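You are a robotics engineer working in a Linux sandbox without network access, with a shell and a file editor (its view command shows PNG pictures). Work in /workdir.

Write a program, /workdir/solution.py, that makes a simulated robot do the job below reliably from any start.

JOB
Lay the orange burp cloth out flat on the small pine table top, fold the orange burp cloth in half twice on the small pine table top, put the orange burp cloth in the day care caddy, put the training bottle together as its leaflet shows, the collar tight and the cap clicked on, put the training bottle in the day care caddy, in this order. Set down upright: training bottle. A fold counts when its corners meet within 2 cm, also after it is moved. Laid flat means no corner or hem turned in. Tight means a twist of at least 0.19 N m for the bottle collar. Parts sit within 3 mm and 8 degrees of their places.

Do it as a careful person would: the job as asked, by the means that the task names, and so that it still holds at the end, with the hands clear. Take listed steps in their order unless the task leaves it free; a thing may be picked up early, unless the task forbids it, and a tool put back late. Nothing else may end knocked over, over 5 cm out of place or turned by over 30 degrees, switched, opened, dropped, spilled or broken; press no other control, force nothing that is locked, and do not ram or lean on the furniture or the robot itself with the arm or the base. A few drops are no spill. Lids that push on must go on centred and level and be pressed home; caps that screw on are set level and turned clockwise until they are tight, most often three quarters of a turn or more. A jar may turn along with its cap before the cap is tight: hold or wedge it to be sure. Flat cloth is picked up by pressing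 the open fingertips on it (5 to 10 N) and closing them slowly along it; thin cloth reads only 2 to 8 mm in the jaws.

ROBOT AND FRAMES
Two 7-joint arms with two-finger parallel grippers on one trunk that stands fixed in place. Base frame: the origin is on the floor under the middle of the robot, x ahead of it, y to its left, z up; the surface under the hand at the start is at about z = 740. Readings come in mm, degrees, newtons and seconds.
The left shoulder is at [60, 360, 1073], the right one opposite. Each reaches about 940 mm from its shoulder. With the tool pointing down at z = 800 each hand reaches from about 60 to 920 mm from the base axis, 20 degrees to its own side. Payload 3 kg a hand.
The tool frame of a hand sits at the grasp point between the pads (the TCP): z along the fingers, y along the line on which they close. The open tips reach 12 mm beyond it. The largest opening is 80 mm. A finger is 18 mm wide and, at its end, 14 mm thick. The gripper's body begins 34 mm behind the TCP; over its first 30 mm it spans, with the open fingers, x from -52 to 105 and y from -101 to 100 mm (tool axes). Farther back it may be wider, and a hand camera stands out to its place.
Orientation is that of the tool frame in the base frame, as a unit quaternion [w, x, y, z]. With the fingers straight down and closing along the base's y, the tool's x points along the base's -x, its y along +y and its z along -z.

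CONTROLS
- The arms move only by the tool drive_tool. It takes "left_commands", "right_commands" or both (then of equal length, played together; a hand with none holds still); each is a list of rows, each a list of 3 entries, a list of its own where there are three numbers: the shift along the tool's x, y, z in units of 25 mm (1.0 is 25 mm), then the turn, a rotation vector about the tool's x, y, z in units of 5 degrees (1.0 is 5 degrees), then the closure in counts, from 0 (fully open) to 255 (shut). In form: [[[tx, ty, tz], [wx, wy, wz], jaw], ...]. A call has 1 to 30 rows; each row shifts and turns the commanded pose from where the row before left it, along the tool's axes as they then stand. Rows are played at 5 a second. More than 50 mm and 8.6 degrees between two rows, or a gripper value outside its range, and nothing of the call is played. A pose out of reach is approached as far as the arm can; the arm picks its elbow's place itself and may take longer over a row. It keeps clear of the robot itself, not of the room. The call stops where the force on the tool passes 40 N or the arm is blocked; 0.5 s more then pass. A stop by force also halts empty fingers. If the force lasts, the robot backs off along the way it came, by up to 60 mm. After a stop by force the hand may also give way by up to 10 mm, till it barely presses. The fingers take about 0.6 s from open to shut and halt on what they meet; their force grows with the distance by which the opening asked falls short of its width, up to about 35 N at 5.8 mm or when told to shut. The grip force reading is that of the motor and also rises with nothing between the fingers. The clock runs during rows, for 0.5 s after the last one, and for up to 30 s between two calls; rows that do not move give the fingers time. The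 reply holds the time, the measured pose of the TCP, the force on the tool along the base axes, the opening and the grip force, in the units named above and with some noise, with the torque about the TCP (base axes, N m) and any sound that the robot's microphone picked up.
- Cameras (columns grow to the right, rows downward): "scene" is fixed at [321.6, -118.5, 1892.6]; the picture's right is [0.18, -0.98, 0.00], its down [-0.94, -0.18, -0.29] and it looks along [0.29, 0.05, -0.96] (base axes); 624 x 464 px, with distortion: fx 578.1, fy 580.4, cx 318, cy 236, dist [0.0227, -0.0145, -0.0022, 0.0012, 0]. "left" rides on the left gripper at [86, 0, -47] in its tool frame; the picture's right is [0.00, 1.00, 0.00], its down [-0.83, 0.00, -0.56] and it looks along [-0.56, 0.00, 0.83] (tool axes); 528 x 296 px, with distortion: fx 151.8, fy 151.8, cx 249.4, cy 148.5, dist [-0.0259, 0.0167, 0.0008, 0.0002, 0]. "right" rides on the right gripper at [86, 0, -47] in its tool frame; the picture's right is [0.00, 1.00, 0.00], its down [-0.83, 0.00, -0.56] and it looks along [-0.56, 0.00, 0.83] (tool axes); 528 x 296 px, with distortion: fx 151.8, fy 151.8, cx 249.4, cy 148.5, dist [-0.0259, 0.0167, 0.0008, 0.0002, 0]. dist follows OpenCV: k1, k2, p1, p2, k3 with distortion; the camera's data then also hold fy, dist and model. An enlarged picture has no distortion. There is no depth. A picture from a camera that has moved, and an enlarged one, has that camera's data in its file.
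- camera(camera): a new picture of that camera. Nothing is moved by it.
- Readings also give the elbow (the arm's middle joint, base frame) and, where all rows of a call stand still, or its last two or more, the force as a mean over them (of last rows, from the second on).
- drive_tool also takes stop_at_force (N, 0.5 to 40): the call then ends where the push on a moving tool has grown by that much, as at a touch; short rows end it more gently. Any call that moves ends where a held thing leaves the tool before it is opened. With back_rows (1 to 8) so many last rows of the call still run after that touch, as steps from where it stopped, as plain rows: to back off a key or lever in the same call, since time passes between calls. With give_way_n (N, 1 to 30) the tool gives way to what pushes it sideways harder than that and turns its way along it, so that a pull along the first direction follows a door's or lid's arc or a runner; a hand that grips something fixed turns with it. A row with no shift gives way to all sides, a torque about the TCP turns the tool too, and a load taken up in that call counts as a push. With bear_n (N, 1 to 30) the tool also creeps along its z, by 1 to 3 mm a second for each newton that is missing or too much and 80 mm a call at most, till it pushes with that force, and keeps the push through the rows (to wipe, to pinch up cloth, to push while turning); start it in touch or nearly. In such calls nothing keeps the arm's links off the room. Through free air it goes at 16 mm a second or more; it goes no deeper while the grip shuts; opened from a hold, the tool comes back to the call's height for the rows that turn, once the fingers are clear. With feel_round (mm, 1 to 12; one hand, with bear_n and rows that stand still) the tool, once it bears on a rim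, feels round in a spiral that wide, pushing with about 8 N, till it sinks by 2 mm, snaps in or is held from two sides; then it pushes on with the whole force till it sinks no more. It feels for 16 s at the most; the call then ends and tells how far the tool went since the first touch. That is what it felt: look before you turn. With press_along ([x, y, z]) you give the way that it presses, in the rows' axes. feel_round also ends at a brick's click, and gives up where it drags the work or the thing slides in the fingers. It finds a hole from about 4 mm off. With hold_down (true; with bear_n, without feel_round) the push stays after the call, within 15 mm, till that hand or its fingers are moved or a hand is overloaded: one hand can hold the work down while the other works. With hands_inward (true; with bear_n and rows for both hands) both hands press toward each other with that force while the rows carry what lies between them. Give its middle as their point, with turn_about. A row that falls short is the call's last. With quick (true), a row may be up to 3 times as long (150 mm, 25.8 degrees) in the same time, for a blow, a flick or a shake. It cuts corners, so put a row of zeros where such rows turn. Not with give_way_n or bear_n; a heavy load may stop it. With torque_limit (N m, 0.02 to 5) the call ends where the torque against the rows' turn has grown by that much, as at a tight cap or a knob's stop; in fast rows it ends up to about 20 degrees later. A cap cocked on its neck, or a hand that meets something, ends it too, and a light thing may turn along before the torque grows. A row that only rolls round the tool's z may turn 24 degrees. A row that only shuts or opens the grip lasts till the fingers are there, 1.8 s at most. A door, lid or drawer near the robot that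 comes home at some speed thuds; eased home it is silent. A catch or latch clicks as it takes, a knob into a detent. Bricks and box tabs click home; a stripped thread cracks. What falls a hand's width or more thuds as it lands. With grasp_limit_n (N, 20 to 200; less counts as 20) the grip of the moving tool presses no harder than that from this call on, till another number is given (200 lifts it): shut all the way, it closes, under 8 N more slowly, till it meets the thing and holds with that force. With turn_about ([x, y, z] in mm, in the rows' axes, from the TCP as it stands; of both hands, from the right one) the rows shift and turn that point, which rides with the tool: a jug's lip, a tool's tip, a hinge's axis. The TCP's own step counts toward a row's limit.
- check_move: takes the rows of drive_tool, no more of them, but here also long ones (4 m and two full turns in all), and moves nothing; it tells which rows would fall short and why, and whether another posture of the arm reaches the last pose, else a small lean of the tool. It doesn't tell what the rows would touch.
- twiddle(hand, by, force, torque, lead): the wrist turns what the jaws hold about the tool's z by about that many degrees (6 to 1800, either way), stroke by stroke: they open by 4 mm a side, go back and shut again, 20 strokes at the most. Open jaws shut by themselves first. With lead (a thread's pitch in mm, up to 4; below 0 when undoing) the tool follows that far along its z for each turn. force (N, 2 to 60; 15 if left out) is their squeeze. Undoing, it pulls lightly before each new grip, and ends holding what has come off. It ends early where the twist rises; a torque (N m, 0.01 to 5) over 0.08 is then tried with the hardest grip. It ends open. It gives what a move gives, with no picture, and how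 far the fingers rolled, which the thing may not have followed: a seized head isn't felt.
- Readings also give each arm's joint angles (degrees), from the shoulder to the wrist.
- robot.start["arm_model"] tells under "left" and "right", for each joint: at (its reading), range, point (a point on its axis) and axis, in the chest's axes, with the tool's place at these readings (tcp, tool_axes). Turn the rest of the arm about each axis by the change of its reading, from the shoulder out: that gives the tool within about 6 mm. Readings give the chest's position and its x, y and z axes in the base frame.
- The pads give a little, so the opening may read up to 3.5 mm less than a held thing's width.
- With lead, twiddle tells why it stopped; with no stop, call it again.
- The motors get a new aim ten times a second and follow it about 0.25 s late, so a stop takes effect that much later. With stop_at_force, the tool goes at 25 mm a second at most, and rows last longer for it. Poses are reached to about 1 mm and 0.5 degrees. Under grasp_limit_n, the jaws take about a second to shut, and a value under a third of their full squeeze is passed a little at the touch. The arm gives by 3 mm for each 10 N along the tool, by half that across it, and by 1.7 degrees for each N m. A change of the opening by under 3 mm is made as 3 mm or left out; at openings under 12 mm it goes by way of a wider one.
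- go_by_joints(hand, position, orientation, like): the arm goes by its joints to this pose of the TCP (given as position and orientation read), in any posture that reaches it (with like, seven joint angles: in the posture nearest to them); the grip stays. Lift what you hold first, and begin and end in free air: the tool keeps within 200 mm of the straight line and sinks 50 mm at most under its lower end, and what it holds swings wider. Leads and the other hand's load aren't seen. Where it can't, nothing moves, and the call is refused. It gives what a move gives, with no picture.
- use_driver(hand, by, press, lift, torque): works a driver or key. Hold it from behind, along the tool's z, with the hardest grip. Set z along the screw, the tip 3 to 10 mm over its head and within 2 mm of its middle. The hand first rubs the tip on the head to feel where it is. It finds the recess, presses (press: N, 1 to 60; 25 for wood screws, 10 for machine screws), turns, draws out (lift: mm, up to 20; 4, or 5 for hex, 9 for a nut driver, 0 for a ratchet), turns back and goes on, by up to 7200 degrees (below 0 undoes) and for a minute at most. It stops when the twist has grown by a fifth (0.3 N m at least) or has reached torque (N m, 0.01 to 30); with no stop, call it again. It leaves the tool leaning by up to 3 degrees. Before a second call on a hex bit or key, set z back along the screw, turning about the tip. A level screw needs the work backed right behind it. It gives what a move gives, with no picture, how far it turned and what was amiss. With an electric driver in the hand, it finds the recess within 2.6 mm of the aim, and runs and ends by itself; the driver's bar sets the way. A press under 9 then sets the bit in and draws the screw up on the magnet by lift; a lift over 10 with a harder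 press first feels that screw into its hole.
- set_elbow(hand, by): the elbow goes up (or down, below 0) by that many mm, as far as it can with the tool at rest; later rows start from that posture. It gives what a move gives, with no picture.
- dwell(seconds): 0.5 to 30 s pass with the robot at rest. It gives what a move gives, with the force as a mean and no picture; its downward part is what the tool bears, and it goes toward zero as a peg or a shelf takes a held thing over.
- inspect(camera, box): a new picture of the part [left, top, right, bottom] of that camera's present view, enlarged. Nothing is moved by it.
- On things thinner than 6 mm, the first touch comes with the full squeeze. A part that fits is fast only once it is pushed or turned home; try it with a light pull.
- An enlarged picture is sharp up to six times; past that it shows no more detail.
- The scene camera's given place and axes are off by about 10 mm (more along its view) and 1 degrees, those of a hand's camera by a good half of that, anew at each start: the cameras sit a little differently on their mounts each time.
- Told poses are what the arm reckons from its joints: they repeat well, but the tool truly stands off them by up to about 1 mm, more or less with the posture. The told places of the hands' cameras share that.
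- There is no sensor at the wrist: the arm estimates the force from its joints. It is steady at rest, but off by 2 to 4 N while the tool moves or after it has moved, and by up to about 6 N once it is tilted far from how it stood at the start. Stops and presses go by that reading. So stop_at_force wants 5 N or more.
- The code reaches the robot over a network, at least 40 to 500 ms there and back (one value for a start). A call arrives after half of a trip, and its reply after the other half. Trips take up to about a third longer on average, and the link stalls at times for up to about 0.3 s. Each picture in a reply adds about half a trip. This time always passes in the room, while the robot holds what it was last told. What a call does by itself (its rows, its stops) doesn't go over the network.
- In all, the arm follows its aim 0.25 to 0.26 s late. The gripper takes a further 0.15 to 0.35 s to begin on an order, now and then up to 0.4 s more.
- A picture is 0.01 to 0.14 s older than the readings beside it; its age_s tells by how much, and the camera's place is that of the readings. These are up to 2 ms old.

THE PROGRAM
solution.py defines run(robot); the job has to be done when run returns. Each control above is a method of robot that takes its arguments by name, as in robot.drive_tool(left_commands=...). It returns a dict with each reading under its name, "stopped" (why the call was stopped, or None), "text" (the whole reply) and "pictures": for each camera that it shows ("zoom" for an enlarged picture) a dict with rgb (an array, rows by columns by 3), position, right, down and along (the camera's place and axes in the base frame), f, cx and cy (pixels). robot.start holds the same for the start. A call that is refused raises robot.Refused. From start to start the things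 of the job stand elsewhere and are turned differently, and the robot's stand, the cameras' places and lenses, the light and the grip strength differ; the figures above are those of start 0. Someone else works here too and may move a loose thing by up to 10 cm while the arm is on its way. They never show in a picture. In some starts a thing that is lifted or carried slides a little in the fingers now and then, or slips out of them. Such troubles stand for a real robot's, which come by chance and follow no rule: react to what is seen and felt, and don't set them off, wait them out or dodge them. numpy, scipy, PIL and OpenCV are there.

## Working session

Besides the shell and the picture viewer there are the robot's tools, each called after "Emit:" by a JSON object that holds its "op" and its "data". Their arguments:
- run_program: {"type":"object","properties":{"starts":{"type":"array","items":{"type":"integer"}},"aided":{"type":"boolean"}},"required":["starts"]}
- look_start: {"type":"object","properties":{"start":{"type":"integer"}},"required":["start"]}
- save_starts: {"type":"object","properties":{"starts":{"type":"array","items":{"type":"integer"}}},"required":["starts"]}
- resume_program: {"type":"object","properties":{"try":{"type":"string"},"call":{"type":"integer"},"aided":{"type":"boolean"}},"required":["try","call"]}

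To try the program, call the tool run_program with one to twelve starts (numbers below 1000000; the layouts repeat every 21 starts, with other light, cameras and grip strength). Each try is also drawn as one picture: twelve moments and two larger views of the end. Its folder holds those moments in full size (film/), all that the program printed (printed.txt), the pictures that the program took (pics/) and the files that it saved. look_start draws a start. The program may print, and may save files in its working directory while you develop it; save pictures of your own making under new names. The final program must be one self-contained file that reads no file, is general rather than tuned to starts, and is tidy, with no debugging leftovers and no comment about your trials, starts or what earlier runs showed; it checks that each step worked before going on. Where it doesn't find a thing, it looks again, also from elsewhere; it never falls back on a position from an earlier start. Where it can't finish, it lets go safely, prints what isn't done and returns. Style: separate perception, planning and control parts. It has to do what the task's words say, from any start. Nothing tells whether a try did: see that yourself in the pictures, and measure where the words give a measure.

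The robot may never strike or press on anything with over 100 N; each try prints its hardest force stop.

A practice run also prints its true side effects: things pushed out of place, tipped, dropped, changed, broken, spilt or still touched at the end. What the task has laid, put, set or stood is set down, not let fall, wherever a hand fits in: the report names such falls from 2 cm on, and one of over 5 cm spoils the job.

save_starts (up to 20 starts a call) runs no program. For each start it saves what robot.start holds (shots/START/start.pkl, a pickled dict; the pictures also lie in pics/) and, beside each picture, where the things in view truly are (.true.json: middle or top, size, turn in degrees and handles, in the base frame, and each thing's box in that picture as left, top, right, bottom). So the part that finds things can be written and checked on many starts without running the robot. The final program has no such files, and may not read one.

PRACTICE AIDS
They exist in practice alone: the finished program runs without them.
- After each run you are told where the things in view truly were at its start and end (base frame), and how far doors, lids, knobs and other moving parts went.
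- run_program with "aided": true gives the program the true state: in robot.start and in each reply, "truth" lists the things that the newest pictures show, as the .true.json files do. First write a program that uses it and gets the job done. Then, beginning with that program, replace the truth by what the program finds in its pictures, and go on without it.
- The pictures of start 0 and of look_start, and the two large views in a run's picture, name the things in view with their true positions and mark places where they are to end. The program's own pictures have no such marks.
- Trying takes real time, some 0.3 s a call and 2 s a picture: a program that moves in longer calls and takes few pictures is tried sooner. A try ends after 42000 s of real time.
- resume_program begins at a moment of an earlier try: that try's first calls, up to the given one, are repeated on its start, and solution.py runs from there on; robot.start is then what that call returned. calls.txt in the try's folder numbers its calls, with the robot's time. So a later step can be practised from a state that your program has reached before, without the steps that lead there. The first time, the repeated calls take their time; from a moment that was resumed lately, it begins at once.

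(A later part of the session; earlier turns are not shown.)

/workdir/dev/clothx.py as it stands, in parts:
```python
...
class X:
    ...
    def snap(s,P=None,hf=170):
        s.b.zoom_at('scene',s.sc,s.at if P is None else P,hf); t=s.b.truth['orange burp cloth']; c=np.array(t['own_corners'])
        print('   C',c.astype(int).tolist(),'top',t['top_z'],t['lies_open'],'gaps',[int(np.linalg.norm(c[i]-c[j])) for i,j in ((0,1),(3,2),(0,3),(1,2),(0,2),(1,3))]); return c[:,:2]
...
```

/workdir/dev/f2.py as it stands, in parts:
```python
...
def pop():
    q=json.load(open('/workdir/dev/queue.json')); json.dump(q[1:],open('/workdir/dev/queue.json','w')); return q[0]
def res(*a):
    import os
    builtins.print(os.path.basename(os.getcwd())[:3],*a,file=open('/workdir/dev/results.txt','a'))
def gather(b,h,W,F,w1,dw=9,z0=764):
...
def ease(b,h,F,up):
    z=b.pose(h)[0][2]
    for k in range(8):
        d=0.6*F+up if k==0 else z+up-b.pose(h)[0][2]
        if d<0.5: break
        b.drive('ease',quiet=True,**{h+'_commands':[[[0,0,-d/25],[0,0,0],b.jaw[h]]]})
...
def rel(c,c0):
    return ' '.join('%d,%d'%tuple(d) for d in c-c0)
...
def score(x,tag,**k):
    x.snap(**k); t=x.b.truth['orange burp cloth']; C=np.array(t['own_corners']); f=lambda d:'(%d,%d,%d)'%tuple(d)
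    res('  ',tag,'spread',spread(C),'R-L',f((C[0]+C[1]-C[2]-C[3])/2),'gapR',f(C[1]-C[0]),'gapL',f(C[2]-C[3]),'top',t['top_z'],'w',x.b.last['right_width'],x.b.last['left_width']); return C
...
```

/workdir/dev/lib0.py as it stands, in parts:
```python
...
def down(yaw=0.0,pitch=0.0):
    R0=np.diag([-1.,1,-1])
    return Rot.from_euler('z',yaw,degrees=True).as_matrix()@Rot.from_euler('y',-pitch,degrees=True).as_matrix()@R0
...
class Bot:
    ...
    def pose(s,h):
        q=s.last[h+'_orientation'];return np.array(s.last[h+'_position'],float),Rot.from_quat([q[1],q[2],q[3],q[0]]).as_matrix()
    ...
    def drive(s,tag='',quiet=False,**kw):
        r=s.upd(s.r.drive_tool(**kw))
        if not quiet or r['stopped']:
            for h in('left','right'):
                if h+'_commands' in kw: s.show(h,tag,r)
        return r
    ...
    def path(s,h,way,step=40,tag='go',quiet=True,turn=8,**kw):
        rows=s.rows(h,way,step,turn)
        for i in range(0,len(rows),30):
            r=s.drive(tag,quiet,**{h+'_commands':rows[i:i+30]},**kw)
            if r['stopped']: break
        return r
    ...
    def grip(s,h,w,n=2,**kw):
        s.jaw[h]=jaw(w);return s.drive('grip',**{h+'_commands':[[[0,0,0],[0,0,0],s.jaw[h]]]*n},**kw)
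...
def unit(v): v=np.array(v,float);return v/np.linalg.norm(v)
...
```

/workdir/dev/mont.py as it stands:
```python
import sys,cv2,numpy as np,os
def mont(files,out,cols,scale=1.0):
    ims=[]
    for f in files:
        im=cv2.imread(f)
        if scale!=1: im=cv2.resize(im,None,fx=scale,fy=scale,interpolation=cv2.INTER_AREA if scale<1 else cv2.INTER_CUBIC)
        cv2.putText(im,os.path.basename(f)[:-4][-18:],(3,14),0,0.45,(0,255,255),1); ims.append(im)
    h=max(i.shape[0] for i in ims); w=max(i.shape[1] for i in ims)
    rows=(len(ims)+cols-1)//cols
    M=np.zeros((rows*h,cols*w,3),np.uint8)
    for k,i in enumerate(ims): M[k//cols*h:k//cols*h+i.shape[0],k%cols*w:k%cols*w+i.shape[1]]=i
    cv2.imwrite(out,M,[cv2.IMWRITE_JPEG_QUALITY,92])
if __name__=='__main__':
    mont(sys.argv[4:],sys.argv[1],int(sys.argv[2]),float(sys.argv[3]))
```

Emit:
{"op": "resume_program", "data": {"try": "029_start15", "call": 72, "aided": true}}

```text
start 15: the program ran to its end; ended at 140 s after 22 calls; force stops 0; side effects: none; picture: runs/056_start15/film.png
truly, at the start (base frame, mm): orange burp cloth middle [606.0, -102.0, 751.0], its own corners [[505.0, -196.0, 741.0], [737.0, -275.0, 746.0], [709.0, -6.0, 741.0], [475.0, 71.0, 742.0]], 59% lying open; small pine table top top [760.0, -82.0, 740.0], turned 90.0 degrees; day caddy top [620.0, -395.0, 744.0], turned -90.0 degrees; training bottle middle [621.0, 231.0, 789.0], turned 8.0 degrees; name band middle [774.0, 111.0, 749.0], turned 20.0 degrees; handle ring middle [487.0, 285.0, 757.0], turned -90.0 degrees; air vent middle [473.0, 146.0, 751.0], turned 128.0 degrees; bottle nipple middle [608.0, 148.0, 758.0], turned 151.0 degrees; bottle collar middle [636.0, 323.0, 752.0], turned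 -114.0 degrees; travel cap middle [807.0, 231.0, 761.0], turned -62.0 degrees; day care caddy middle [620.0, -395.0, 770.0], turned -90.0 degrees; lemon bar middle [550.0, 483.0, 754.0], turned -89.0 degrees; chocolate chip blondie middle [660.0, 483.0, 754.0], turned -93.0 degrees; small baking sheet middle [605.0, 520.0, 746.0], turned -90.0 degrees; fudge brownie middle [550.0, 558.0, 754.0], turned -87.0 degrees; raspberry bar middle [660.0, 558.0, 754.0], turned -91.0 degrees
truly, at the end (base frame, mm): orange burp cloth middle [641.0, -67.0, 744.0], its own corners [[588.0, -144.0, 744.0], [599.0, -150.0, 743.0], [628.0, -196.0, 741.0], [599.0, -182.0, 743.0]], 30% lying open; small pine table top top [760.0, -82.0, 740.0], turned 90.0 degrees; training bottle middle [621.0, 231.0, 789.0], turned 8.0 degrees; name band middle [776.0, 112.0, 749.0], turned 19.0 degrees; handle ring middle [487.0, 285.0, 757.0], turned -90.0 degrees; air vent middle [473.0, 146.0, 751.0], turned 128.0 degrees; bottle nipple middle [608.0, 148.0, 758.0], turned 151.0 degrees; bottle collar middle [636.0, 323.0, 752.0], turned -114.0 degrees; travel cap middle [807.0, 231.0, 761.0], turned -62.0 degrees; bottle leaflet middle [960.0, -11.0, 873.0], turned -90.0 degrees
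```

```bash
cd /workdir; cat dev/results.txt; python3 dev/mont.py view/a.jpg 4 0.55 $(for r in $(ls -d runs/* | tail -4); do ls $r/pics/*zoom.png | tail -2; done)
```

```text
053 {'bias': -12}
053    hang spread 82 R-L (-25,-16,54) gapR (13,11,-12) gapL (23,3,-11) top 972.0 w 2.2 14.0
053    final spread 72 R-L (-24,46,0) gapR (11,-8,-3) gapL (28,-16,-2) top 765.0 w 20.2 14.0
054 {'bias': 12}
054    hang spread 49 R-L (-11,-26,-31) gapR (-1,12,-10) gapL (16,-7,-13) top 969.0 w 2.0 14.0
054    final spread 56 R-L (-9,-45,0) gapR (-1,4,0) gapL (15,-17,0) top 764.0 w 20.2 14.0
055 {'bias': -12, 'dx': 50}
055    hang spread 124 R-L (7,-71,13) gapR (58,-18,-55) gapL (43,82,-29) top 970.0 w 1.7 14.0
055    final spread 115 R-L (-1,-47,2) gapR (97,-63,-6) gapL (50,63,-1) top 784.0 w 19.9 14.0
056 {'bias': -12, 'dx': 90}
056    hang spread 69 R-L (-12,-24,47) gapR (9,7,-9) gapL (26,4,-6) top 974.0 w 2.2 14.0
056    final spread 65 R-L (-20,42,1) gapR (11,-6,-1) gapL (29,-14,-2) top 770.0 w 20.2 14.0
```

View /workdir/view/a.jpg

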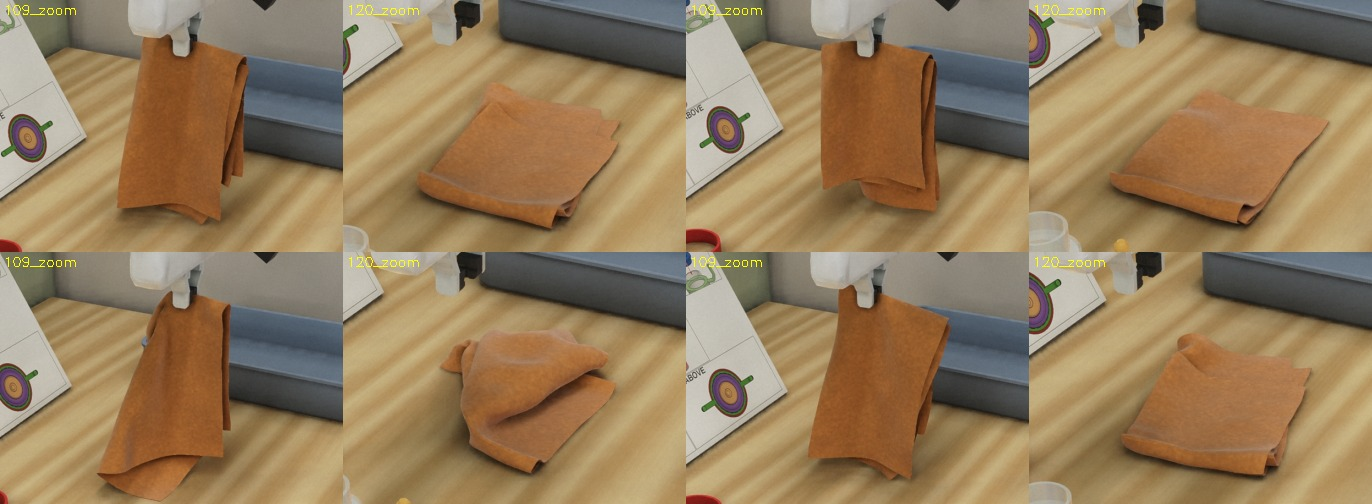

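```bash
cd /workdir; cat >> dev/f2.py <<'E'
def rx(deg): return Rot.from_euler('x',deg,degrees=True).as_matrix()
def run6(robot):
    o=dict(ang=0,du=40,dv=12,W=52,F=11,t0=15,t1=45,L=280,H=115,z1=22,dw=8,w1=0,op=30); o.update(e:=pop()); res(e)
    x=X(robot); b=x.b; h='right'; c=x.snap(); b.jaw={'left':255,'right':255}
    v=unit(c[2]+c[3]-c[0]-c[1]); u=np.array([v[1],-v[0]]); yaw=np.degrees(np.arctan2(u[1],u[0]))-90+o['ang']
    k=c[2] if c[2]@u>c[3]@u else c[3]
    P=k+o['du']*u-o['dv']*v; b.jaw[h]=jaw(o['W'])
    R=lambda t: Rot.from_rotvec(np.radians(t)*np.array([*u,0])).as_matrix()@down(yaw)
    def C(tag,**k):
        x.snap(**k); t=b.truth['orange burp cloth']; C=np.array(t['own_corners']); res('  ',tag,'w',b.last['right_width'],'c2,c3-tcp',(C[2:]-b.pose(h)[0]).round().astype(int).tolist(),'c0 moved',(C[0,:2]-c[0]).round(),'top',t['top_z']); return C
    for z in (880,790): b.go(h,[*P,z],R(-o['t0']),25)
    gather(b,h,o['W'],o['F'],o['w1'],dw=o['dw'],z0=766); ease(b,h,o['F'],1); b.grip(h,0,n=2); p0=b.pose(h)[0]
    b.rel(h,[0,0,15],6); C('pinch',P=[*P,760],hf=70)
    T=np.linspace(0,1,25)[1:]
    way=[([*(P-o['L']*t*v),753+max(o['H']*np.sin(np.pi*t)**.8,0)+15*(1-t)+o['z1']*t],R(-o['t0']+(o['t0']+o['t1'])*min(1,t*1.4))) for t in T]
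    b.multi({h:way[:12]}); C('mid',P=[*(P-o['L']/2*v),800],hf=120)
    b.multi({h:way[12:]}); Q=P-o['L']*v; C('end',P=[*Q,760],hf=90)
    b.grip(h,o['op'],n=2,quiet=True); C('open',P=[*Q,760],hf=90); pe=b.pose(h)[0]
    b.rel(h,[*(-30*v),25],6); b.go(h,b.pose(h)[0]+[0,-60,170],R(20),30); K=C('final',P=[*(Q+60*v),750],hf=110); res('   landed',(K[2:]-[*Q,740]).round().astype(int).tolist())
E
cat > solution.py <<'E'
import sys; sys.path.insert(0,'/workdir/dev')
from f2 import run6 as run
E
cat > dev/last.sh <<'E'
#!/bin/bash
# last.sh nruns npics scale
cd /workdir; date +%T; R=$(ls -d runs/* | tail -$1); for r in $R; do grep "^$(basename $r | cut -c1-3)" dev/results.txt | cut -c4-; done
python3 dev/mont.py view/a.jpg ${C:-$2} ${3:-0.5} $(for r in $R; do ls $r/pics/*${G:-zoom}.png | tail -$2; done)
E
chmod +x dev/last.sh; echo '[{},{"W":70,"du":50,"F":12}]' > dev/queue.json
```

```text
(no output)
```

Emit:
{"op": "resume_program", "data": {"try": "029_start15", "call": 72, "aided": true}}

```text
start 15: the program ran to its end; ended at 141 s after 21 calls; force stops 0; side effects: none; picture: runs/057_start15/film.png
truly, at the start (base frame, mm): orange burp cloth middle [606.0, -102.0, 751.0], its own corners [[505.0, -196.0, 741.0], [737.0, -275.0, 746.0], [709.0, -6.0, 741.0], [475.0, 71.0, 742.0]], 59% lying open; small pine table top top [760.0, -82.0, 740.0], turned 90.0 degrees; day caddy top [620.0, -395.0, 744.0], turned -90.0 degrees; training bottle middle [621.0, 231.0, 789.0], turned 8.0 degrees; name band middle [774.0, 111.0, 749.0], turned 20.0 degrees; handle ring middle [487.0, 285.0, 757.0], turned -90.0 degrees; air vent middle [473.0, 146.0, 751.0], turned 128.0 degrees; bottle nipple middle [608.0, 148.0, 758.0], turned 151.0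 degrees; bottle collar middle [636.0, 323.0, 752.0], turned -114.0 degrees; travel cap middle [807.0, 231.0, 761.0], turned -62.0 degrees; day care caddy middle [620.0, -395.0, 770.0], turned -90.0 degrees; lemon bar middle [550.0, 483.0, 754.0], turned -89.0 degrees; chocolate chip blondie middle [660.0, 483.0, 754.0], turned -93.0 degrees; small baking sheet middle [605.0, 520.0, 746.0], turned -90.0 degrees; fudge brownie middle [550.0, 558.0, 754.0], turned -87.0 degrees; raspberry bar middle [660.0, 558.0, 754.0], turned -91.0 degrees
truly, at the end (base frame, mm): orange burp cloth middle [612.0, -125.0, 746.0], its own corners [[565.0, -261.0, 742.0], [569.0, -264.0, 741.0], [490.0, -13.0, 741.0], [573.0, -151.0, 746.0]], 39% lying open; small pine table top top [760.0, -82.0, 740.0], turned 90.0 degrees; day caddy top [620.0, -395.0, 744.0], turned -90.0 degrees; training bottle middle [632.0, 243.0, 789.0], turned 5.0 degrees; name band middle [776.0, 112.0, 749.0], turned 19.0 degrees; handle ring middle [487.0, 285.0, 757.0], turned -90.0 degrees; air vent middle [473.0, 146.0, 751.0], turned 128.0 degrees; bottle nipple middle [608.0, 148.0, 758.0], turned 151.0 degrees; bottle collar middle [636.0, 323.0, 752.0], turned -114.0 degrees; travel cap middle [807.0, 231.0, 761.0], turned -62.0 degrees; day care caddy middle [620.0, -395.0, 770.0], turned -90.0 degrees
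```

Emit:
{"op": "resume_program", "data": {"try": "029_start15", "call": 72, "aided": true}}

```text
start 15: the program ran to its end; ended at 139 s after 21 calls; force stops 0; side effects: none; picture: runs/058_start15/film.png
truly, at the start (base frame, mm): orange burp cloth middle [606.0, -102.0, 751.0], its own corners [[505.0, -196.0, 741.0], [737.0, -275.0, 746.0], [709.0, -6.0, 741.0], [475.0, 71.0, 742.0]], 59% lying open; small pine table top top [760.0, -82.0, 740.0], turned 90.0 degrees; day caddy top [620.0, -395.0, 744.0], turned -90.0 degrees; training bottle middle [621.0, 231.0, 789.0], turned 8.0 degrees; name band middle [774.0, 111.0, 749.0], turned 20.0 degrees; handle ring middle [487.0, 285.0, 757.0], turned -90.0 degrees; air vent middle [473.0, 146.0, 751.0], turned 128.0 degrees; bottle nipple middle [608.0, 148.0, 758.0], turned 151.0 degrees; bottle collar middle [636.0, 323.0, 752.0], turned -114.0 degrees; travel cap middle [807.0, 231.0, 761.0], turned -62.0 degrees; day care caddy middle [620.0, -395.0, 770.0], turned -90.0 degrees; lemon bar middle [550.0, 483.0, 754.0], turned -89.0 degrees; chocolate chip blondie middle [660.0, 483.0, 754.0], turned -93.0 degrees; small baking sheet middle [605.0, 520.0, 746.0], turned -90.0 degrees; fudge brownie middle [550.0, 558.0, 754.0], turned -87.0 degrees; raspberry bar middle [660.0, 558.0, 754.0], turned -91.0 degrees
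truly, at the end (base frame, mm): orange burp cloth middle [613.0, -128.0, 746.0], its own corners [[563.0, -257.0, 742.0], [567.0, -260.0, 741.0], [488.0, -37.0, 741.0], [576.0, -189.0, 770.0]], 38% lying open; small pine table top top [760.0, -82.0, 740.0], turned 90.0 degrees; day caddy top [620.0, -395.0, 744.0], turned -90.0 degrees; training bottle middle [624.0, 266.0, 789.0], turned 5.0 degrees; name band middle [776.0, 112.0, 749.0], turned 19.0 degrees; handle ring middle [487.0, 285.0, 757.0], turned -90.0 degrees; air vent middle [473.0, 146.0, 751.0], turned 128.0 degrees; bottle nipple middle [608.0, 148.0, 758.0], turned 151.0 degrees; bottle collar middle [636.0, 323.0, 752.0], turned -114.0 degrees; travel cap middle [807.0, 231.0, 761.0], turned -62.0 degrees; day care caddy middle [620.0, -395.0, 770.0], turned -90.0 degrees; bottle leaflet middle [960.0, -11.0, 873.0], turned -90.0 degrees
```

```bash
cd /workdir; dev/last.sh 2 5 0.5
```

```text
21:59:00
 {}
    pinch w 2.0 c2,c3-tcp [[-44, 11, -30], [-31, 8, -29]] c0 moved [0. 0.] top 774.0
    mid w 2.0 c2,c3-tcp [[-48, 150, -146], [-18, 35, -28]] c0 moved [0. 0.] top 895.0
    end w 2.0 c2,c3-tcp [[-118, 164, -34], [-32, 27, -13]] c0 moved [0. 0.] top 784.0
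    open w 30.0 c2,c3-tcp [[-119, 164, -34], [-35, 27, -25]] c0 moved [0. 0.] top 786.0
    final w 30.0 c2,c3-tcp [[-120, 254, -229], [-38, 116, -224]] c0 moved [0. 0.] top 780.0
    landed [[-118, 165, 1], [-35, 27, 6]]
 {'W': 70, 'du': 50, 'F': 12}
    pinch w 12.3 c2,c3-tcp [[-30, 14, -31], [-30, 12, -30]] c0 moved [-2.  4.] top 776.0
    mid w 12.3 c2,c3-tcp [[-63, 140, -128], [-14, 37, -30]] c0 moved [-2.  4.] top 895.0
    end w 12.3 c2,c3-tcp [[-128, 143, -34], [-31, 32, -7]] c0 moved [-2.  4.] top 785.0
    open w 30.5 c2,c3-tcp [[-129, 142, -34], [-43, 26, -9]] c0 moved [-2.  4.] top 793.0
    final w 30.5 c2,c3-tcp [[-132, 231, -229], [-44, 79, -200]] c0 moved [-2.  4.] top 778.0
    landed [[-130, 140, 1], [-42, -12, 30]]
```

View /workdir/view/a.jpg

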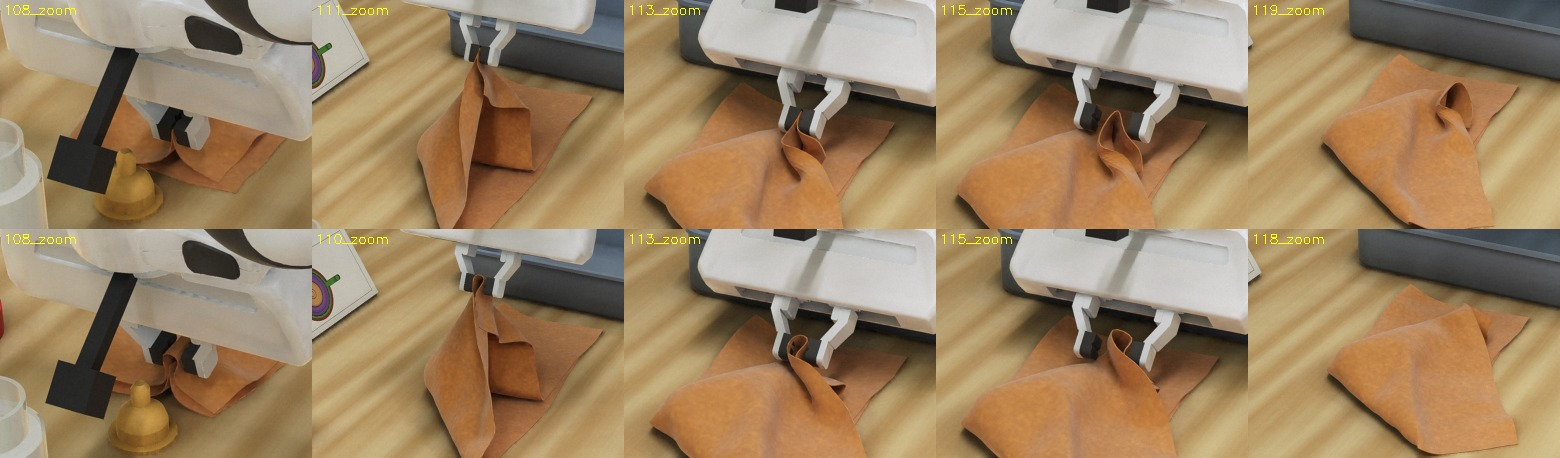

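```bash
cd /workdir; cat >> dev/f2.py <<'E'
def slide(b,h,P,y0,way,F=5,W=78,step=9):
    b.jaw[h]=jaw(W)
    b.go(h,[*P,max(820,b.pose(h)[0][2])],down(y0),30); b.go(h,[*P,790],None,25); b.go(h,[*P,766],None,10)
    b.drive('touch',quiet=True,**{h+'_commands':[[[0,0,1.5/25],[0,0,0],b.jaw[h]]]*20},stop_at_force=5)
    b.multi({h:[(None,None)]*2},bear_n=F,quiet=False)
    for Q,y1 in way:
        p=b.pose(h)[0]; n=int(max(np.linalg.norm(np.array(Q)-p[:2])/step,abs(y1-y0)/4,2))
        b.multi({h:[(p+(np.array([*Q,p[2]])-p)*(i+1)/n,down(y0+(y1-y0)*(i+1)/n)) for i in range(n)]},bear_n=F,quiet=False); y0=y1
    b.rel(h,[0,0,10],5); b.rel(h,[0,0,90],30)
def ry(deg): return Rot.from_euler('y',deg,degrees=True).as_matrix()
def run7(robot):
    x=X(robot); b=x.b; h='right'; c=x.snap(); b.jaw={'left':255,'right':255}; xe=405
    v=unit(c[2]+c[3]-c[0]-c[1]); u=np.array([v[1],-v[0]]); yaw=np.degrees(np.arctan2(u[1],u[0]))
    P=c.mean(0)+68*u
    slide(b,h,P,yaw,[([P[0]-10,-82],30),([P[0]-20,-82],60),([xe-26+186,-70],90)])
    b.go(h,[560,-400,1000],down(90)); score(x,'turned',P=[560,-70,750],hf=170); res(b.truth['orange burp cloth']['own_corners'])
def run8(robot):
    o=dict(du=28,phi=40,phi1=0,H=150,z1=10,short=24,op=60,fw=25,g=24); o.update(e:=pop()); res(e)
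    x=X(robot); b=x.b; h='right'; c=x.snap(); b.jaw={'left':255,'right':0}; xe=405
    A=(c[2]+c[3])/2; B=(c[0]+c[1])/2
    R=lambda t: ry(-t)@down(90)
    def at(T,t): return (np.array(T,float)-12*R(t)[:,2],R(t))
    def C(tag,**k):
        x.snap(**k); t=b.truth['orange burp cloth']; C=np.array(t['own_corners']); tip=b.pose(h)[0]+12*b.pose(h)[1][:,2]
        res('  ',tag,'w',b.last['right_width'],'c2,c3-tip',(C[2:]-tip).round().astype(int).tolist(),'c0 moved',(C[0,:2]-c[0]).round(),'top',t['top_z']); return C
    T=np.array([A[0]+o['g'],A[1]+o['du'],744]); a=R(o['phi'])[:,2]
    b.go(h,*at(T-90*a+[0,0,60],o['phi'])); b.go(h,*at(T-60*a,o['phi'])); b.go(h,*at(T,o['phi']),10,quiet=False); b.cam(h)
    b.multi({h:[(None,None)]*5},[60,40,20,0,0]); C('grip',P=T,hf=70)
    E=np.array([B[0]-o['short'],B[1]+o['du'],744+o['z1']]); ts=np.linspace(0,1,29)[1:]
    way=[at(T+(E-T)*(t-0.04*np.sin(2*np.pi*t))+[0,0,o['H']*max(np.sin(np.pi*t),0)**.9],o['phi']+(o['phi1']-o['phi'])*min(1,2*t)) for t in ts]
    b.multi({h:way[:14]}); C('mid',P=(T+E)/2+[0,0,50],hf=130)
    b.multi({h:way[14:]}); C('end',P=E-[40,0,0],hf=100); b.cam(h)
    b.grip(h,o['op'],n=2,quiet=True); b.cam(h)
    b.rel(h,[o['fw'],0,3],6); b.rel(h,[0,0,100],30); b.go(h,[560,-400,1000],down(90)); score(x,'final',P=E-[80,-40,0],hf=100)
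E
sed -i 's/run6/run7/' solution.py
```

```text
(no output)
```

Emit:
{"op": "resume_program", "data": {"try": "029_start15", "call": 72, "aided": true}}

```text
start 15: the program ran to its end; ended at 126 s after 14 calls; force stops 0; side effects: none; picture: runs/059_start15/film.png
truly, at the start (base frame, mm): orange burp cloth middle [606.0, -102.0, 751.0], its own corners [[505.0, -196.0, 741.0], [737.0, -275.0, 746.0], [709.0, -6.0, 741.0], [475.0, 71.0, 742.0]], 59% lying open; small pine table top top [760.0, -82.0, 740.0], turned 90.0 degrees; day caddy top [620.0, -395.0, 744.0], turned -90.0 degrees; training bottle middle [621.0, 231.0, 789.0], turned 8.0 degrees; name band middle [774.0, 111.0, 749.0], turned 20.0 degrees; handle ring middle [487.0, 285.0, 757.0], turned -90.0 degrees; air vent middle [473.0, 146.0, 751.0], turned 128.0 degrees; bottle nipple middle [608.0, 148.0, 758.0], turned 151.0 degrees; bottle collar middle [636.0, 323.0, 752.0], turned -114.0 degrees; travel cap middle [807.0, 231.0, 761.0], turned -62.0 degrees; day care caddy middle [620.0, -395.0, 770.0], turned -90.0 degrees; lemon bar middle [550.0, 483.0, 754.0], turned -89.0 degrees; chocolate chip blondie middle [660.0, 483.0, 754.0], turned -93.0 degrees; small baking sheet middle [605.0, 520.0, 746.0], turned -90.0 degrees; fudge brownie middle [550.0, 558.0, 754.0], turned -87.0 degrees; raspberry bar middle [660.0, 558.0, 754.0], turned -91.0 degrees
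truly, at the end (base frame, mm): orange burp cloth middle [563.0, -78.0, 742.0], its own corners [[747.0, -150.0, 742.0], [750.0, -146.0, 741.0], [380.0, -126.0, 730.0], [378.0, -134.0, 734.0]], 51% lying open; small pine table top top [760.0, -82.0, 740.0], turned 90.0 degrees; day caddy top [620.0, -395.0, 744.0], turned -90.0 degrees; training bottle middle [621.0, 231.0, 789.0], turned 8.0 degrees; name band middle [776.0, 112.0, 749.0], turned 19.0 degrees; handle ring middle [487.0, 285.0, 757.0], turned -90.0 degrees; air vent middle [473.0, 146.0, 751.0], turned 128.0 degrees; bottle nipple middle [608.0, 148.0, 758.0], turned 151.0 degrees; bottle collar middle [636.0, 323.0, 752.0], turned -114.0 degrees; travel cap middle [807.0, 231.0, 761.0], turned -62.0 degrees; day care caddy middle [620.0, -395.0, 770.0], turned -90.0 degrees
```

```bash
cd /workdir; dev/last.sh 1 2 0.7; tail -2 runs/059*/calls.txt
```

```text
22:01:42
    turned spread 372 R-L (369,-18,9) gapR (3,4,-1) gapL (2,8,-4) top 758.0 w 78.1 14.0
 [[747.0, -150.0, 742.0], [750.0, -146.0, 741.0], [380.0, -126.0, 730.0], [378.0, -134.0, 734.0]]
85 126.2 s drive_tool
86 126.3 s inspect
```

View /workdir/view/a.jpg

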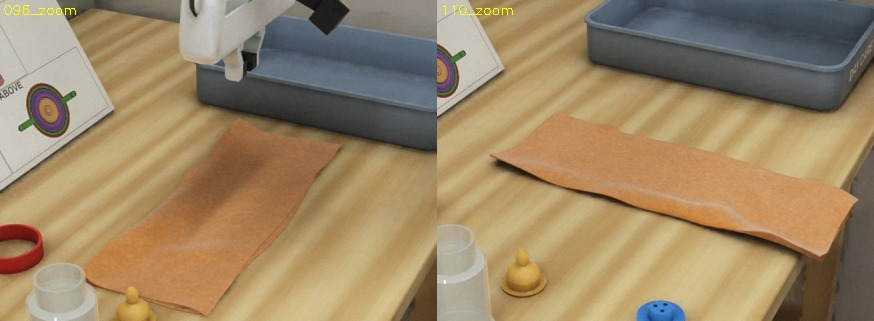

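```bash
cd /workdir; sed -i 's/run7/run8/' solution.py; echo '[{},{"du":60}]' > dev/queue.json
```

```text
(no output)
```

Emit:
{"op": "resume_program", "data": {"try": "059_start15", "call": 86, "aided": true}}

```text
start 15: the program ran to its end; ended at 151 s after 19 calls; force stops 0; side effects: none; picture: runs/060_start15/film.png
truly, at the start (base frame, mm): orange burp cloth middle [606.0, -102.0, 751.0], its own corners [[505.0, -196.0, 741.0], [737.0, -275.0, 746.0], [709.0, -6.0, 741.0], [475.0, 71.0, 742.0]], 59% lying open; small pine table top top [760.0, -82.0, 740.0], turned 90.0 degrees; day caddy top [620.0, -395.0, 744.0], turned -90.0 degrees; training bottle middle [621.0, 231.0, 789.0], turned 8.0 degrees; name band middle [774.0, 111.0, 749.0], turned 20.0 degrees; handle ring middle [487.0, 285.0, 757.0], turned -90.0 degrees; air vent middle [473.0, 146.0, 751.0], turned 128.0 degrees; bottle nipple middle [608.0, 148.0, 758.0], turned 151.0 degrees; bottle collar middle [636.0, 323.0, 752.0], turned -114.0 degrees; travel cap middle [807.0, 231.0, 761.0], turned -62.0 degrees; day care caddy middle [620.0, -395.0, 770.0], turned -90.0 degrees; lemon bar middle [550.0, 483.0, 754.0], turned -89.0 degrees; chocolate chip blondie middle [660.0, 483.0, 754.0], turned -93.0 degrees; small baking sheet middle [605.0, 520.0, 746.0], turned -90.0 degrees; fudge brownie middle [550.0, 558.0, 754.0], turned -87.0 degrees; raspberry bar middle [660.0, 558.0, 754.0], turned -91.0 degrees
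truly, at the end (base frame, mm): orange burp cloth middle [666.0, -87.0, 745.0], its own corners [[740.0, -154.0, 742.0], [743.0, -152.0, 741.0], [732.0, -154.0, 759.0], [761.0, -159.0, 744.0]], 26% lying open; small pine table top top [760.0, -82.0, 740.0], turned 90.0 degrees; day caddy top [620.0, -395.0, 744.0], turned -90.0 degrees; training bottle middle [621.0, 231.0, 789.0], turned 8.0 degrees; name band middle [776.0, 112.0, 749.0], turned 19.0 degrees; handle ring middle [487.0, 285.0, 757.0], turned -90.0 degrees; air vent middle [473.0, 146.0, 751.0], turned 128.0 degrees; bottle nipple middle [608.0, 148.0, 758.0], turned 151.0 degrees; bottle collar middle [636.0, 323.0, 752.0], turned -114.0 degrees; travel cap middle [807.0, 231.0, 761.0], turned -62.0 degrees; day care caddy middle [620.0, -395.0, 770.0], turned -90.0 degrees
```

Emit:
{"op": "resume_program", "data": {"try": "059_start15", "call": 86, "aided": true}}

```text
start 15: the program ran to its end; ended at 157 s after 19 calls; force stops 0; side effects: none; picture: runs/061_start15/film.png
truly, at the start (base frame, mm): orange burp cloth middle [606.0, -102.0, 751.0], its own corners [[505.0, -196.0, 741.0], [737.0, -275.0, 746.0], [709.0, -6.0, 741.0], [475.0, 71.0, 742.0]], 59% lying open; small pine table top top [760.0, -82.0, 740.0], turned 90.0 degrees; day caddy top [620.0, -395.0, 744.0], turned -90.0 degrees; training bottle middle [621.0, 231.0, 789.0], turned 8.0 degrees; name band middle [774.0, 111.0, 749.0], turned 20.0 degrees; handle ring middle [487.0, 285.0, 757.0], turned -90.0 degrees; air vent middle [473.0, 146.0, 751.0], turned 128.0 degrees; bottle nipple middle [608.0, 148.0, 758.0], turned 151.0 degrees; bottle collar middle [636.0, 323.0, 752.0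], turned -114.0 degrees; travel cap middle [807.0, 231.0, 761.0], turned -62.0 degrees; day care caddy middle [620.0, -395.0, 770.0], turned -90.0 degrees; lemon bar middle [550.0, 483.0, 754.0], turned -89.0 degrees; chocolate chip blondie middle [660.0, 483.0, 754.0], turned -93.0 degrees; small baking sheet middle [605.0, 520.0, 746.0], turned -90.0 degrees; fudge brownie middle [550.0, 558.0, 754.0], turned -87.0 degrees; raspberry bar middle [660.0, 558.0, 754.0], turned -91.0 degrees
truly, at the end (base frame, mm): orange burp cloth middle [665.0, -85.0, 744.0], its own corners [[742.0, -149.0, 741.0], [744.0, -147.0, 741.0], [705.0, -148.0, 745.0], [707.0, -154.0, 760.0]], 25% lying open; small pine table top top [760.0, -82.0, 740.0], turned 90.0 degrees; day caddy top [620.0, -395.0, 744.0], turned -90.0 degrees; training bottle middle [621.0, 231.0, 789.0], turned 8.0 degrees; name band middle [776.0, 112.0, 749.0], turned 19.0 degrees; handle ring middle [487.0, 285.0, 757.0], turned -90.0 degrees; air vent middle [473.0, 146.0, 751.0], turned 128.0 degrees; bottle nipple middle [608.0, 148.0, 758.0], turned 151.0 degrees; bottle collar middle [636.0, 323.0, 752.0], turned -114.0 degrees; travel cap middle [807.0, 231.0, 761.0], turned -62.0 degrees; day care caddy middle [620.0, -395.0, 770.0], turned -90.0 degrees
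```

```bash
cd /workdir; dev/last.sh 2 4 0.6
```

```text
22:05:47
 {}
    grip w 2.5 c2,c3-tip [[-1, -22, 0], [-21, -32, 19]] c0 moved [0. 1.] top 764.0
    mid w 2.5 c2,c3-tip [[-1, -22, 1], [-3, -32, 27]] c0 moved [0. 1.] top 926.0
    end w 2.5 c2,c3-tip [[-1, -22, 1], [-2, -32, 26]] c0 moved [-8. -5.] top 780.0
    final spread 33 R-L (-5,3,-10) gapR (3,2,-1) gapL (-29,5,15) top 778.0 w 60.5 14.0
 {'du': 60}
    grip w 3.6 c2,c3-tip [[-18, -46, -19], [-31, -49, 0]] c0 moved [-6.  1.] top 765.0
    mid w 3.4 c2,c3-tip [[-28, -43, 0], [-19, -52, 20]] c0 moved [-6.  1.] top 929.0
    end w 3.4 c2,c3-tip [[-22, -50, 0], [-9, -54, 32]] c0 moved [-6.  1.] top 786.0
    final spread 42 R-L (37,3,-11) gapR (2,2,0) gapL (-2,6,-15) top 774.0 w 59.9 14.0
```

View /workdir/view/a.jpg

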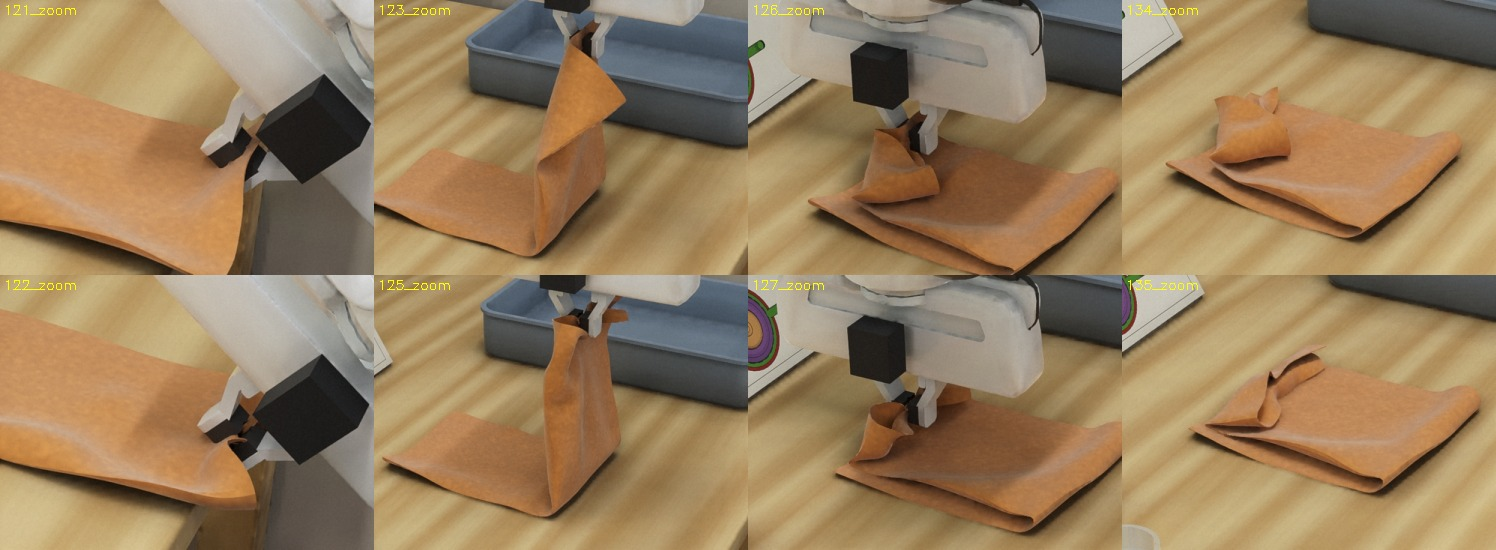

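```bash
cd /workdir; cat >> dev/f2.py <<'E'
def poly(pts,step):
    out=[]
    for a,b in zip(pts,pts[1:]):
        a=np.array(a,float);b=np.array(b,float);n=int(max(1,np.ceil(np.linalg.norm((b-a)[:3])/step),np.ceil(abs(b[3]-a[3])/7) if len(a)>3 else 1))
        out+=[a+(b-a)*(i+1)/n for i in range(n)]
    return out
def run9(robot):
    o=dict(du=62,phi=35,phi1=-15,H=55,H2=35,z1=12,short=22,op=50,fw=25,W=70); o.update(e:=pop()); res(e)
    x=X(robot); b=x.b; h='right'; c=x.snap(); b.jaw={'left':255,'right':jaw(o['W'])}; xe=405
    A=(c[2]+c[3])/2; B=(c[0]+c[1])/2; y=A[1]+o['du']; phi=o['phi']
    R=lambda t: ry(-t)@down(90)
    def at(T,t,w=0): return (np.array(T,float)-12*R(t)[:,2]+w/2*(ry(-t)@[1,0,0]),R(t))
    def C(tag,**k):
        x.snap(**k); t=b.truth['orange burp cloth']; C=np.array(t['own_corners']); tip=b.pose(h)[0]+12*b.pose(h)[1][:,2]
        res('  ',tag,'w',b.last['right_width'],'c2,c3-tip',(C[2:]-tip).round().astype(int).tolist(),'c0 moved',(C[0,:2]-c[0]).round(),'top',t['top_z']); return C
    W=o['W']
    b.go(h,*at([xe-60,y,820],phi,W)); b.go(h,*at([xe-40,y,730],phi,W),20); b.path(h,[at([xe-30,y,712],phi,W),at([xe-8,y,712],phi,W),at([xe-8,y,736],phi,W),at([xe-3,y,745],phi,W)],7,quiet=False)
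    T=np.array([xe-3,y,745.]); ws=list(np.linspace(W,0,8)[1:])
    b.multi({h:[at(T,phi,w) for w in [W]*2+ws]},ws+[0,0]); C('grip',P=T,hf=70)
    E=np.array([B[0]-o['short'],B[1]+o['du'],744+o['z1']]); H=o['H']
    pts=[[*T,phi],[*(T+[15,0,H*.6]),phi*.4],[*(T+[60,0,H]),0],[*(T+[130,0,H]),o['phi1']],[*(E+[-50,0,o['H2']-o['z1']]),o['phi1']],[*E,o['phi1']]]
    def go(p): b.multi({h:[at(q[:3],q[3]) for q in poly(p,14)]})
    go(pts[:3]); C('a',P=T+[60,0,20],hf=90); go(pts[2:4]); C('b',P=T+[130,0,20],hf=100)
    go(pts[3:]); C('end',P=E-[40,0,0],hf=100); b.cam(h)
    b.grip(h,o['op'],n=2,quiet=True); b.cam(h)
    b.rel(h,[o['fw'],0,3],6); b.rel(h,[0,0,100],30); b.go(h,[560,-400,1000],down(90)); score(x,'final',P=E-[80,0,0],hf=100)
E
sed -i 's/run8/run9/' solution.py; echo '[{},{"du":40,"H":45}]' > dev/queue.json
```

```text
(no output)
```

Emit:
{"op": "resume_program", "data": {"try": "059_start15", "call": 86, "aided": true}}

```text
start 15: the program ran to its end; ended at 154 s after 20 calls; force stops 0; side effects: none; picture: runs/062_start15/film.png
truly, at the start (base frame, mm): orange burp cloth middle [606.0, -102.0, 751.0], its own corners [[505.0, -196.0, 741.0], [737.0, -275.0, 746.0], [709.0, -6.0, 741.0], [475.0, 71.0, 742.0]], 59% lying open; small pine table top top [760.0, -82.0, 740.0], turned 90.0 degrees; day caddy top [620.0, -395.0, 744.0], turned -90.0 degrees; training bottle middle [621.0, 231.0, 789.0], turned 8.0 degrees; name band middle [774.0, 111.0, 749.0], turned 20.0 degrees; handle ring middle [487.0, 285.0, 757.0], turned -90.0 degrees; air vent middle [473.0, 146.0, 751.0], turned 128.0 degrees; bottle nipple middle [608.0, 148.0, 758.0], turned 151.0 degrees; bottle collar middle [636.0, 323.0, 752.0], turned -114.0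 degrees; travel cap middle [807.0, 231.0, 761.0], turned -62.0 degrees; day care caddy middle [620.0, -395.0, 770.0], turned -90.0 degrees; lemon bar middle [550.0, 483.0, 754.0], turned -89.0 degrees; chocolate chip blondie middle [660.0, 483.0, 754.0], turned -93.0 degrees; small baking sheet middle [605.0, 520.0, 746.0], turned -90.0 degrees; fudge brownie middle [550.0, 558.0, 754.0], turned -87.0 degrees; raspberry bar middle [660.0, 558.0, 754.0], turned -91.0 degrees
truly, at the end (base frame, mm): orange burp cloth middle [664.0, -83.0, 743.0], its own corners [[746.0, -149.0, 741.0], [748.0, -146.0, 741.0], [750.0, -148.0, 743.0], [754.0, -157.0, 743.0]], 28% lying open; small pine table top top [760.0, -82.0, 740.0], turned 90.0 degrees; day caddy top [620.0, -395.0, 744.0], turned -90.0 degrees; training bottle middle [621.0, 231.0, 789.0], turned 8.0 degrees; name band middle [776.0, 112.0, 749.0], turned 19.0 degrees; handle ring middle [487.0, 285.0, 757.0], turned -90.0 degrees; air vent middle [473.0, 146.0, 751.0], turned 128.0 degrees; bottle nipple middle [608.0, 148.0, 758.0], turned 151.0 degrees; bottle collar middle [636.0, 323.0, 752.0], turned -114.0 degrees; travel cap middle [807.0, 231.0, 761.0], turned -62.0 degrees; day care caddy middle [620.0, -395.0, 770.0], turned -90.0 degrees
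```

Emit:
{"op": "resume_program", "data": {"try": "059_start15", "call": 86, "aided": true}}

```text
start 15: the program ran to its end; ended at 155 s after 20 calls; force stops 0; side effects: none; picture: runs/063_start15/film.png
truly, at the start (base frame, mm): orange burp cloth middle [606.0, -102.0, 751.0], its own corners [[505.0, -196.0, 741.0], [737.0, -275.0, 746.0], [709.0, -6.0, 741.0], [475.0, 71.0, 742.0]], 59% lying open; small pine table top top [760.0, -82.0, 740.0], turned 90.0 degrees; day caddy top [620.0, -395.0, 744.0], turned -90.0 degrees; training bottle middle [621.0, 231.0, 789.0], turned 8.0 degrees; name band middle [774.0, 111.0, 749.0], turned 20.0 degrees; handle ring middle [487.0, 285.0, 757.0], turned -90.0 degrees; air vent middle [473.0, 146.0, 751.0], turned 128.0 degrees; bottle nipple middle [608.0, 148.0, 758.0], turned 151.0 degrees; bottle collar middle [636.0, 323.0, 752.0], turned -114.0 degrees; travel cap middle [807.0, 231.0, 761.0], turned -62.0 degrees; day care caddy middle [620.0, -395.0, 770.0], turned -90.0 degrees; lemon bar middle [550.0, 483.0, 754.0], turned -89.0 degrees; chocolate chip blondie middle [660.0, 483.0, 754.0], turned -93.0 degrees; small baking sheet middle [605.0, 520.0, 746.0], turned -90.0 degrees; fudge brownie middle [550.0, 558.0, 754.0], turned -87.0 degrees; raspberry bar middle [660.0, 558.0, 754.0], turned -91.0 degrees
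truly, at the end (base frame, mm): orange burp cloth middle [662.0, -84.0, 743.0], its own corners [[743.0, -150.0, 741.0], [745.0, -147.0, 741.0], [751.0, -150.0, 742.0], [754.0, -159.0, 742.0]], 28% lying open; small pine table top top [760.0, -82.0, 740.0], turned 90.0 degrees; day caddy top [620.0, -395.0, 744.0], turned -90.0 degrees; training bottle middle [621.0, 231.0, 789.0], turned 8.0 degrees; name band middle [776.0, 112.0, 749.0], turned 19.0 degrees; handle ring middle [487.0, 285.0, 757.0], turned -90.0 degrees; air vent middle [473.0, 146.0, 751.0], turned 128.0 degrees; bottle nipple middle [608.0, 148.0, 758.0], turned 151.0 degrees; bottle collar middle [636.0, 323.0, 752.0], turned -114.0 degrees; travel cap middle [807.0, 231.0, 761.0], turned -62.0 degrees; day care caddy middle [620.0, -395.0, 770.0], turned -90.0 degrees
```

```bash
cd /workdir; dev/last.sh 2 5 0.5
```

```text
22:10:24
 {}
    grip w 2.2 c2,c3-tip [[-25, -57, 13], [-27, -66, 12]] c0 moved [-1.  1.] top 768.0
    a w 2.2 c2,c3-tip [[-5, -57, 28], [8, -67, 28]] c0 moved [-1.  1.] top 829.0
    b w 2.2 c2,c3-tip [[12, -57, 25], [26, -63, 19]] c0 moved [-1.  1.] top 828.0
    end w 2.2 c2,c3-tip [[7, -59, 25], [8, -68, 26]] c0 moved [-1.  1.] top 784.0
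    final spread 12 R-L (-5,5,-2) gapR (2,3,0) gapL (-4,9,0) top 757.0 w 50.4 14.0
 {'du': 40, 'H': 45}
    grip w 2.5 c2,c3-tip [[-19, -36, 24], [-21, -43, 24]] c0 moved [-3.  1.] top 771.0
    a w 2.2 c2,c3-tip [[3, -36, 29], [3, -43, 30]] c0 moved [-4.  0.] top 819.0
    b w 2.2 c2,c3-tip [[10, -35, 28], [11, -43, 28]] c0 moved [-4.  0.] top 819.0
    end w 2.2 c2,c3-tip [[10, -36, 28], [11, -44, 29]] c0 moved [-4.  0.] top 784.0
    final spread 15 R-L (-8,6,-1) gapR (2,3,0) gapL (-3,9,0) top 757.0 w 50.4 14.0
```

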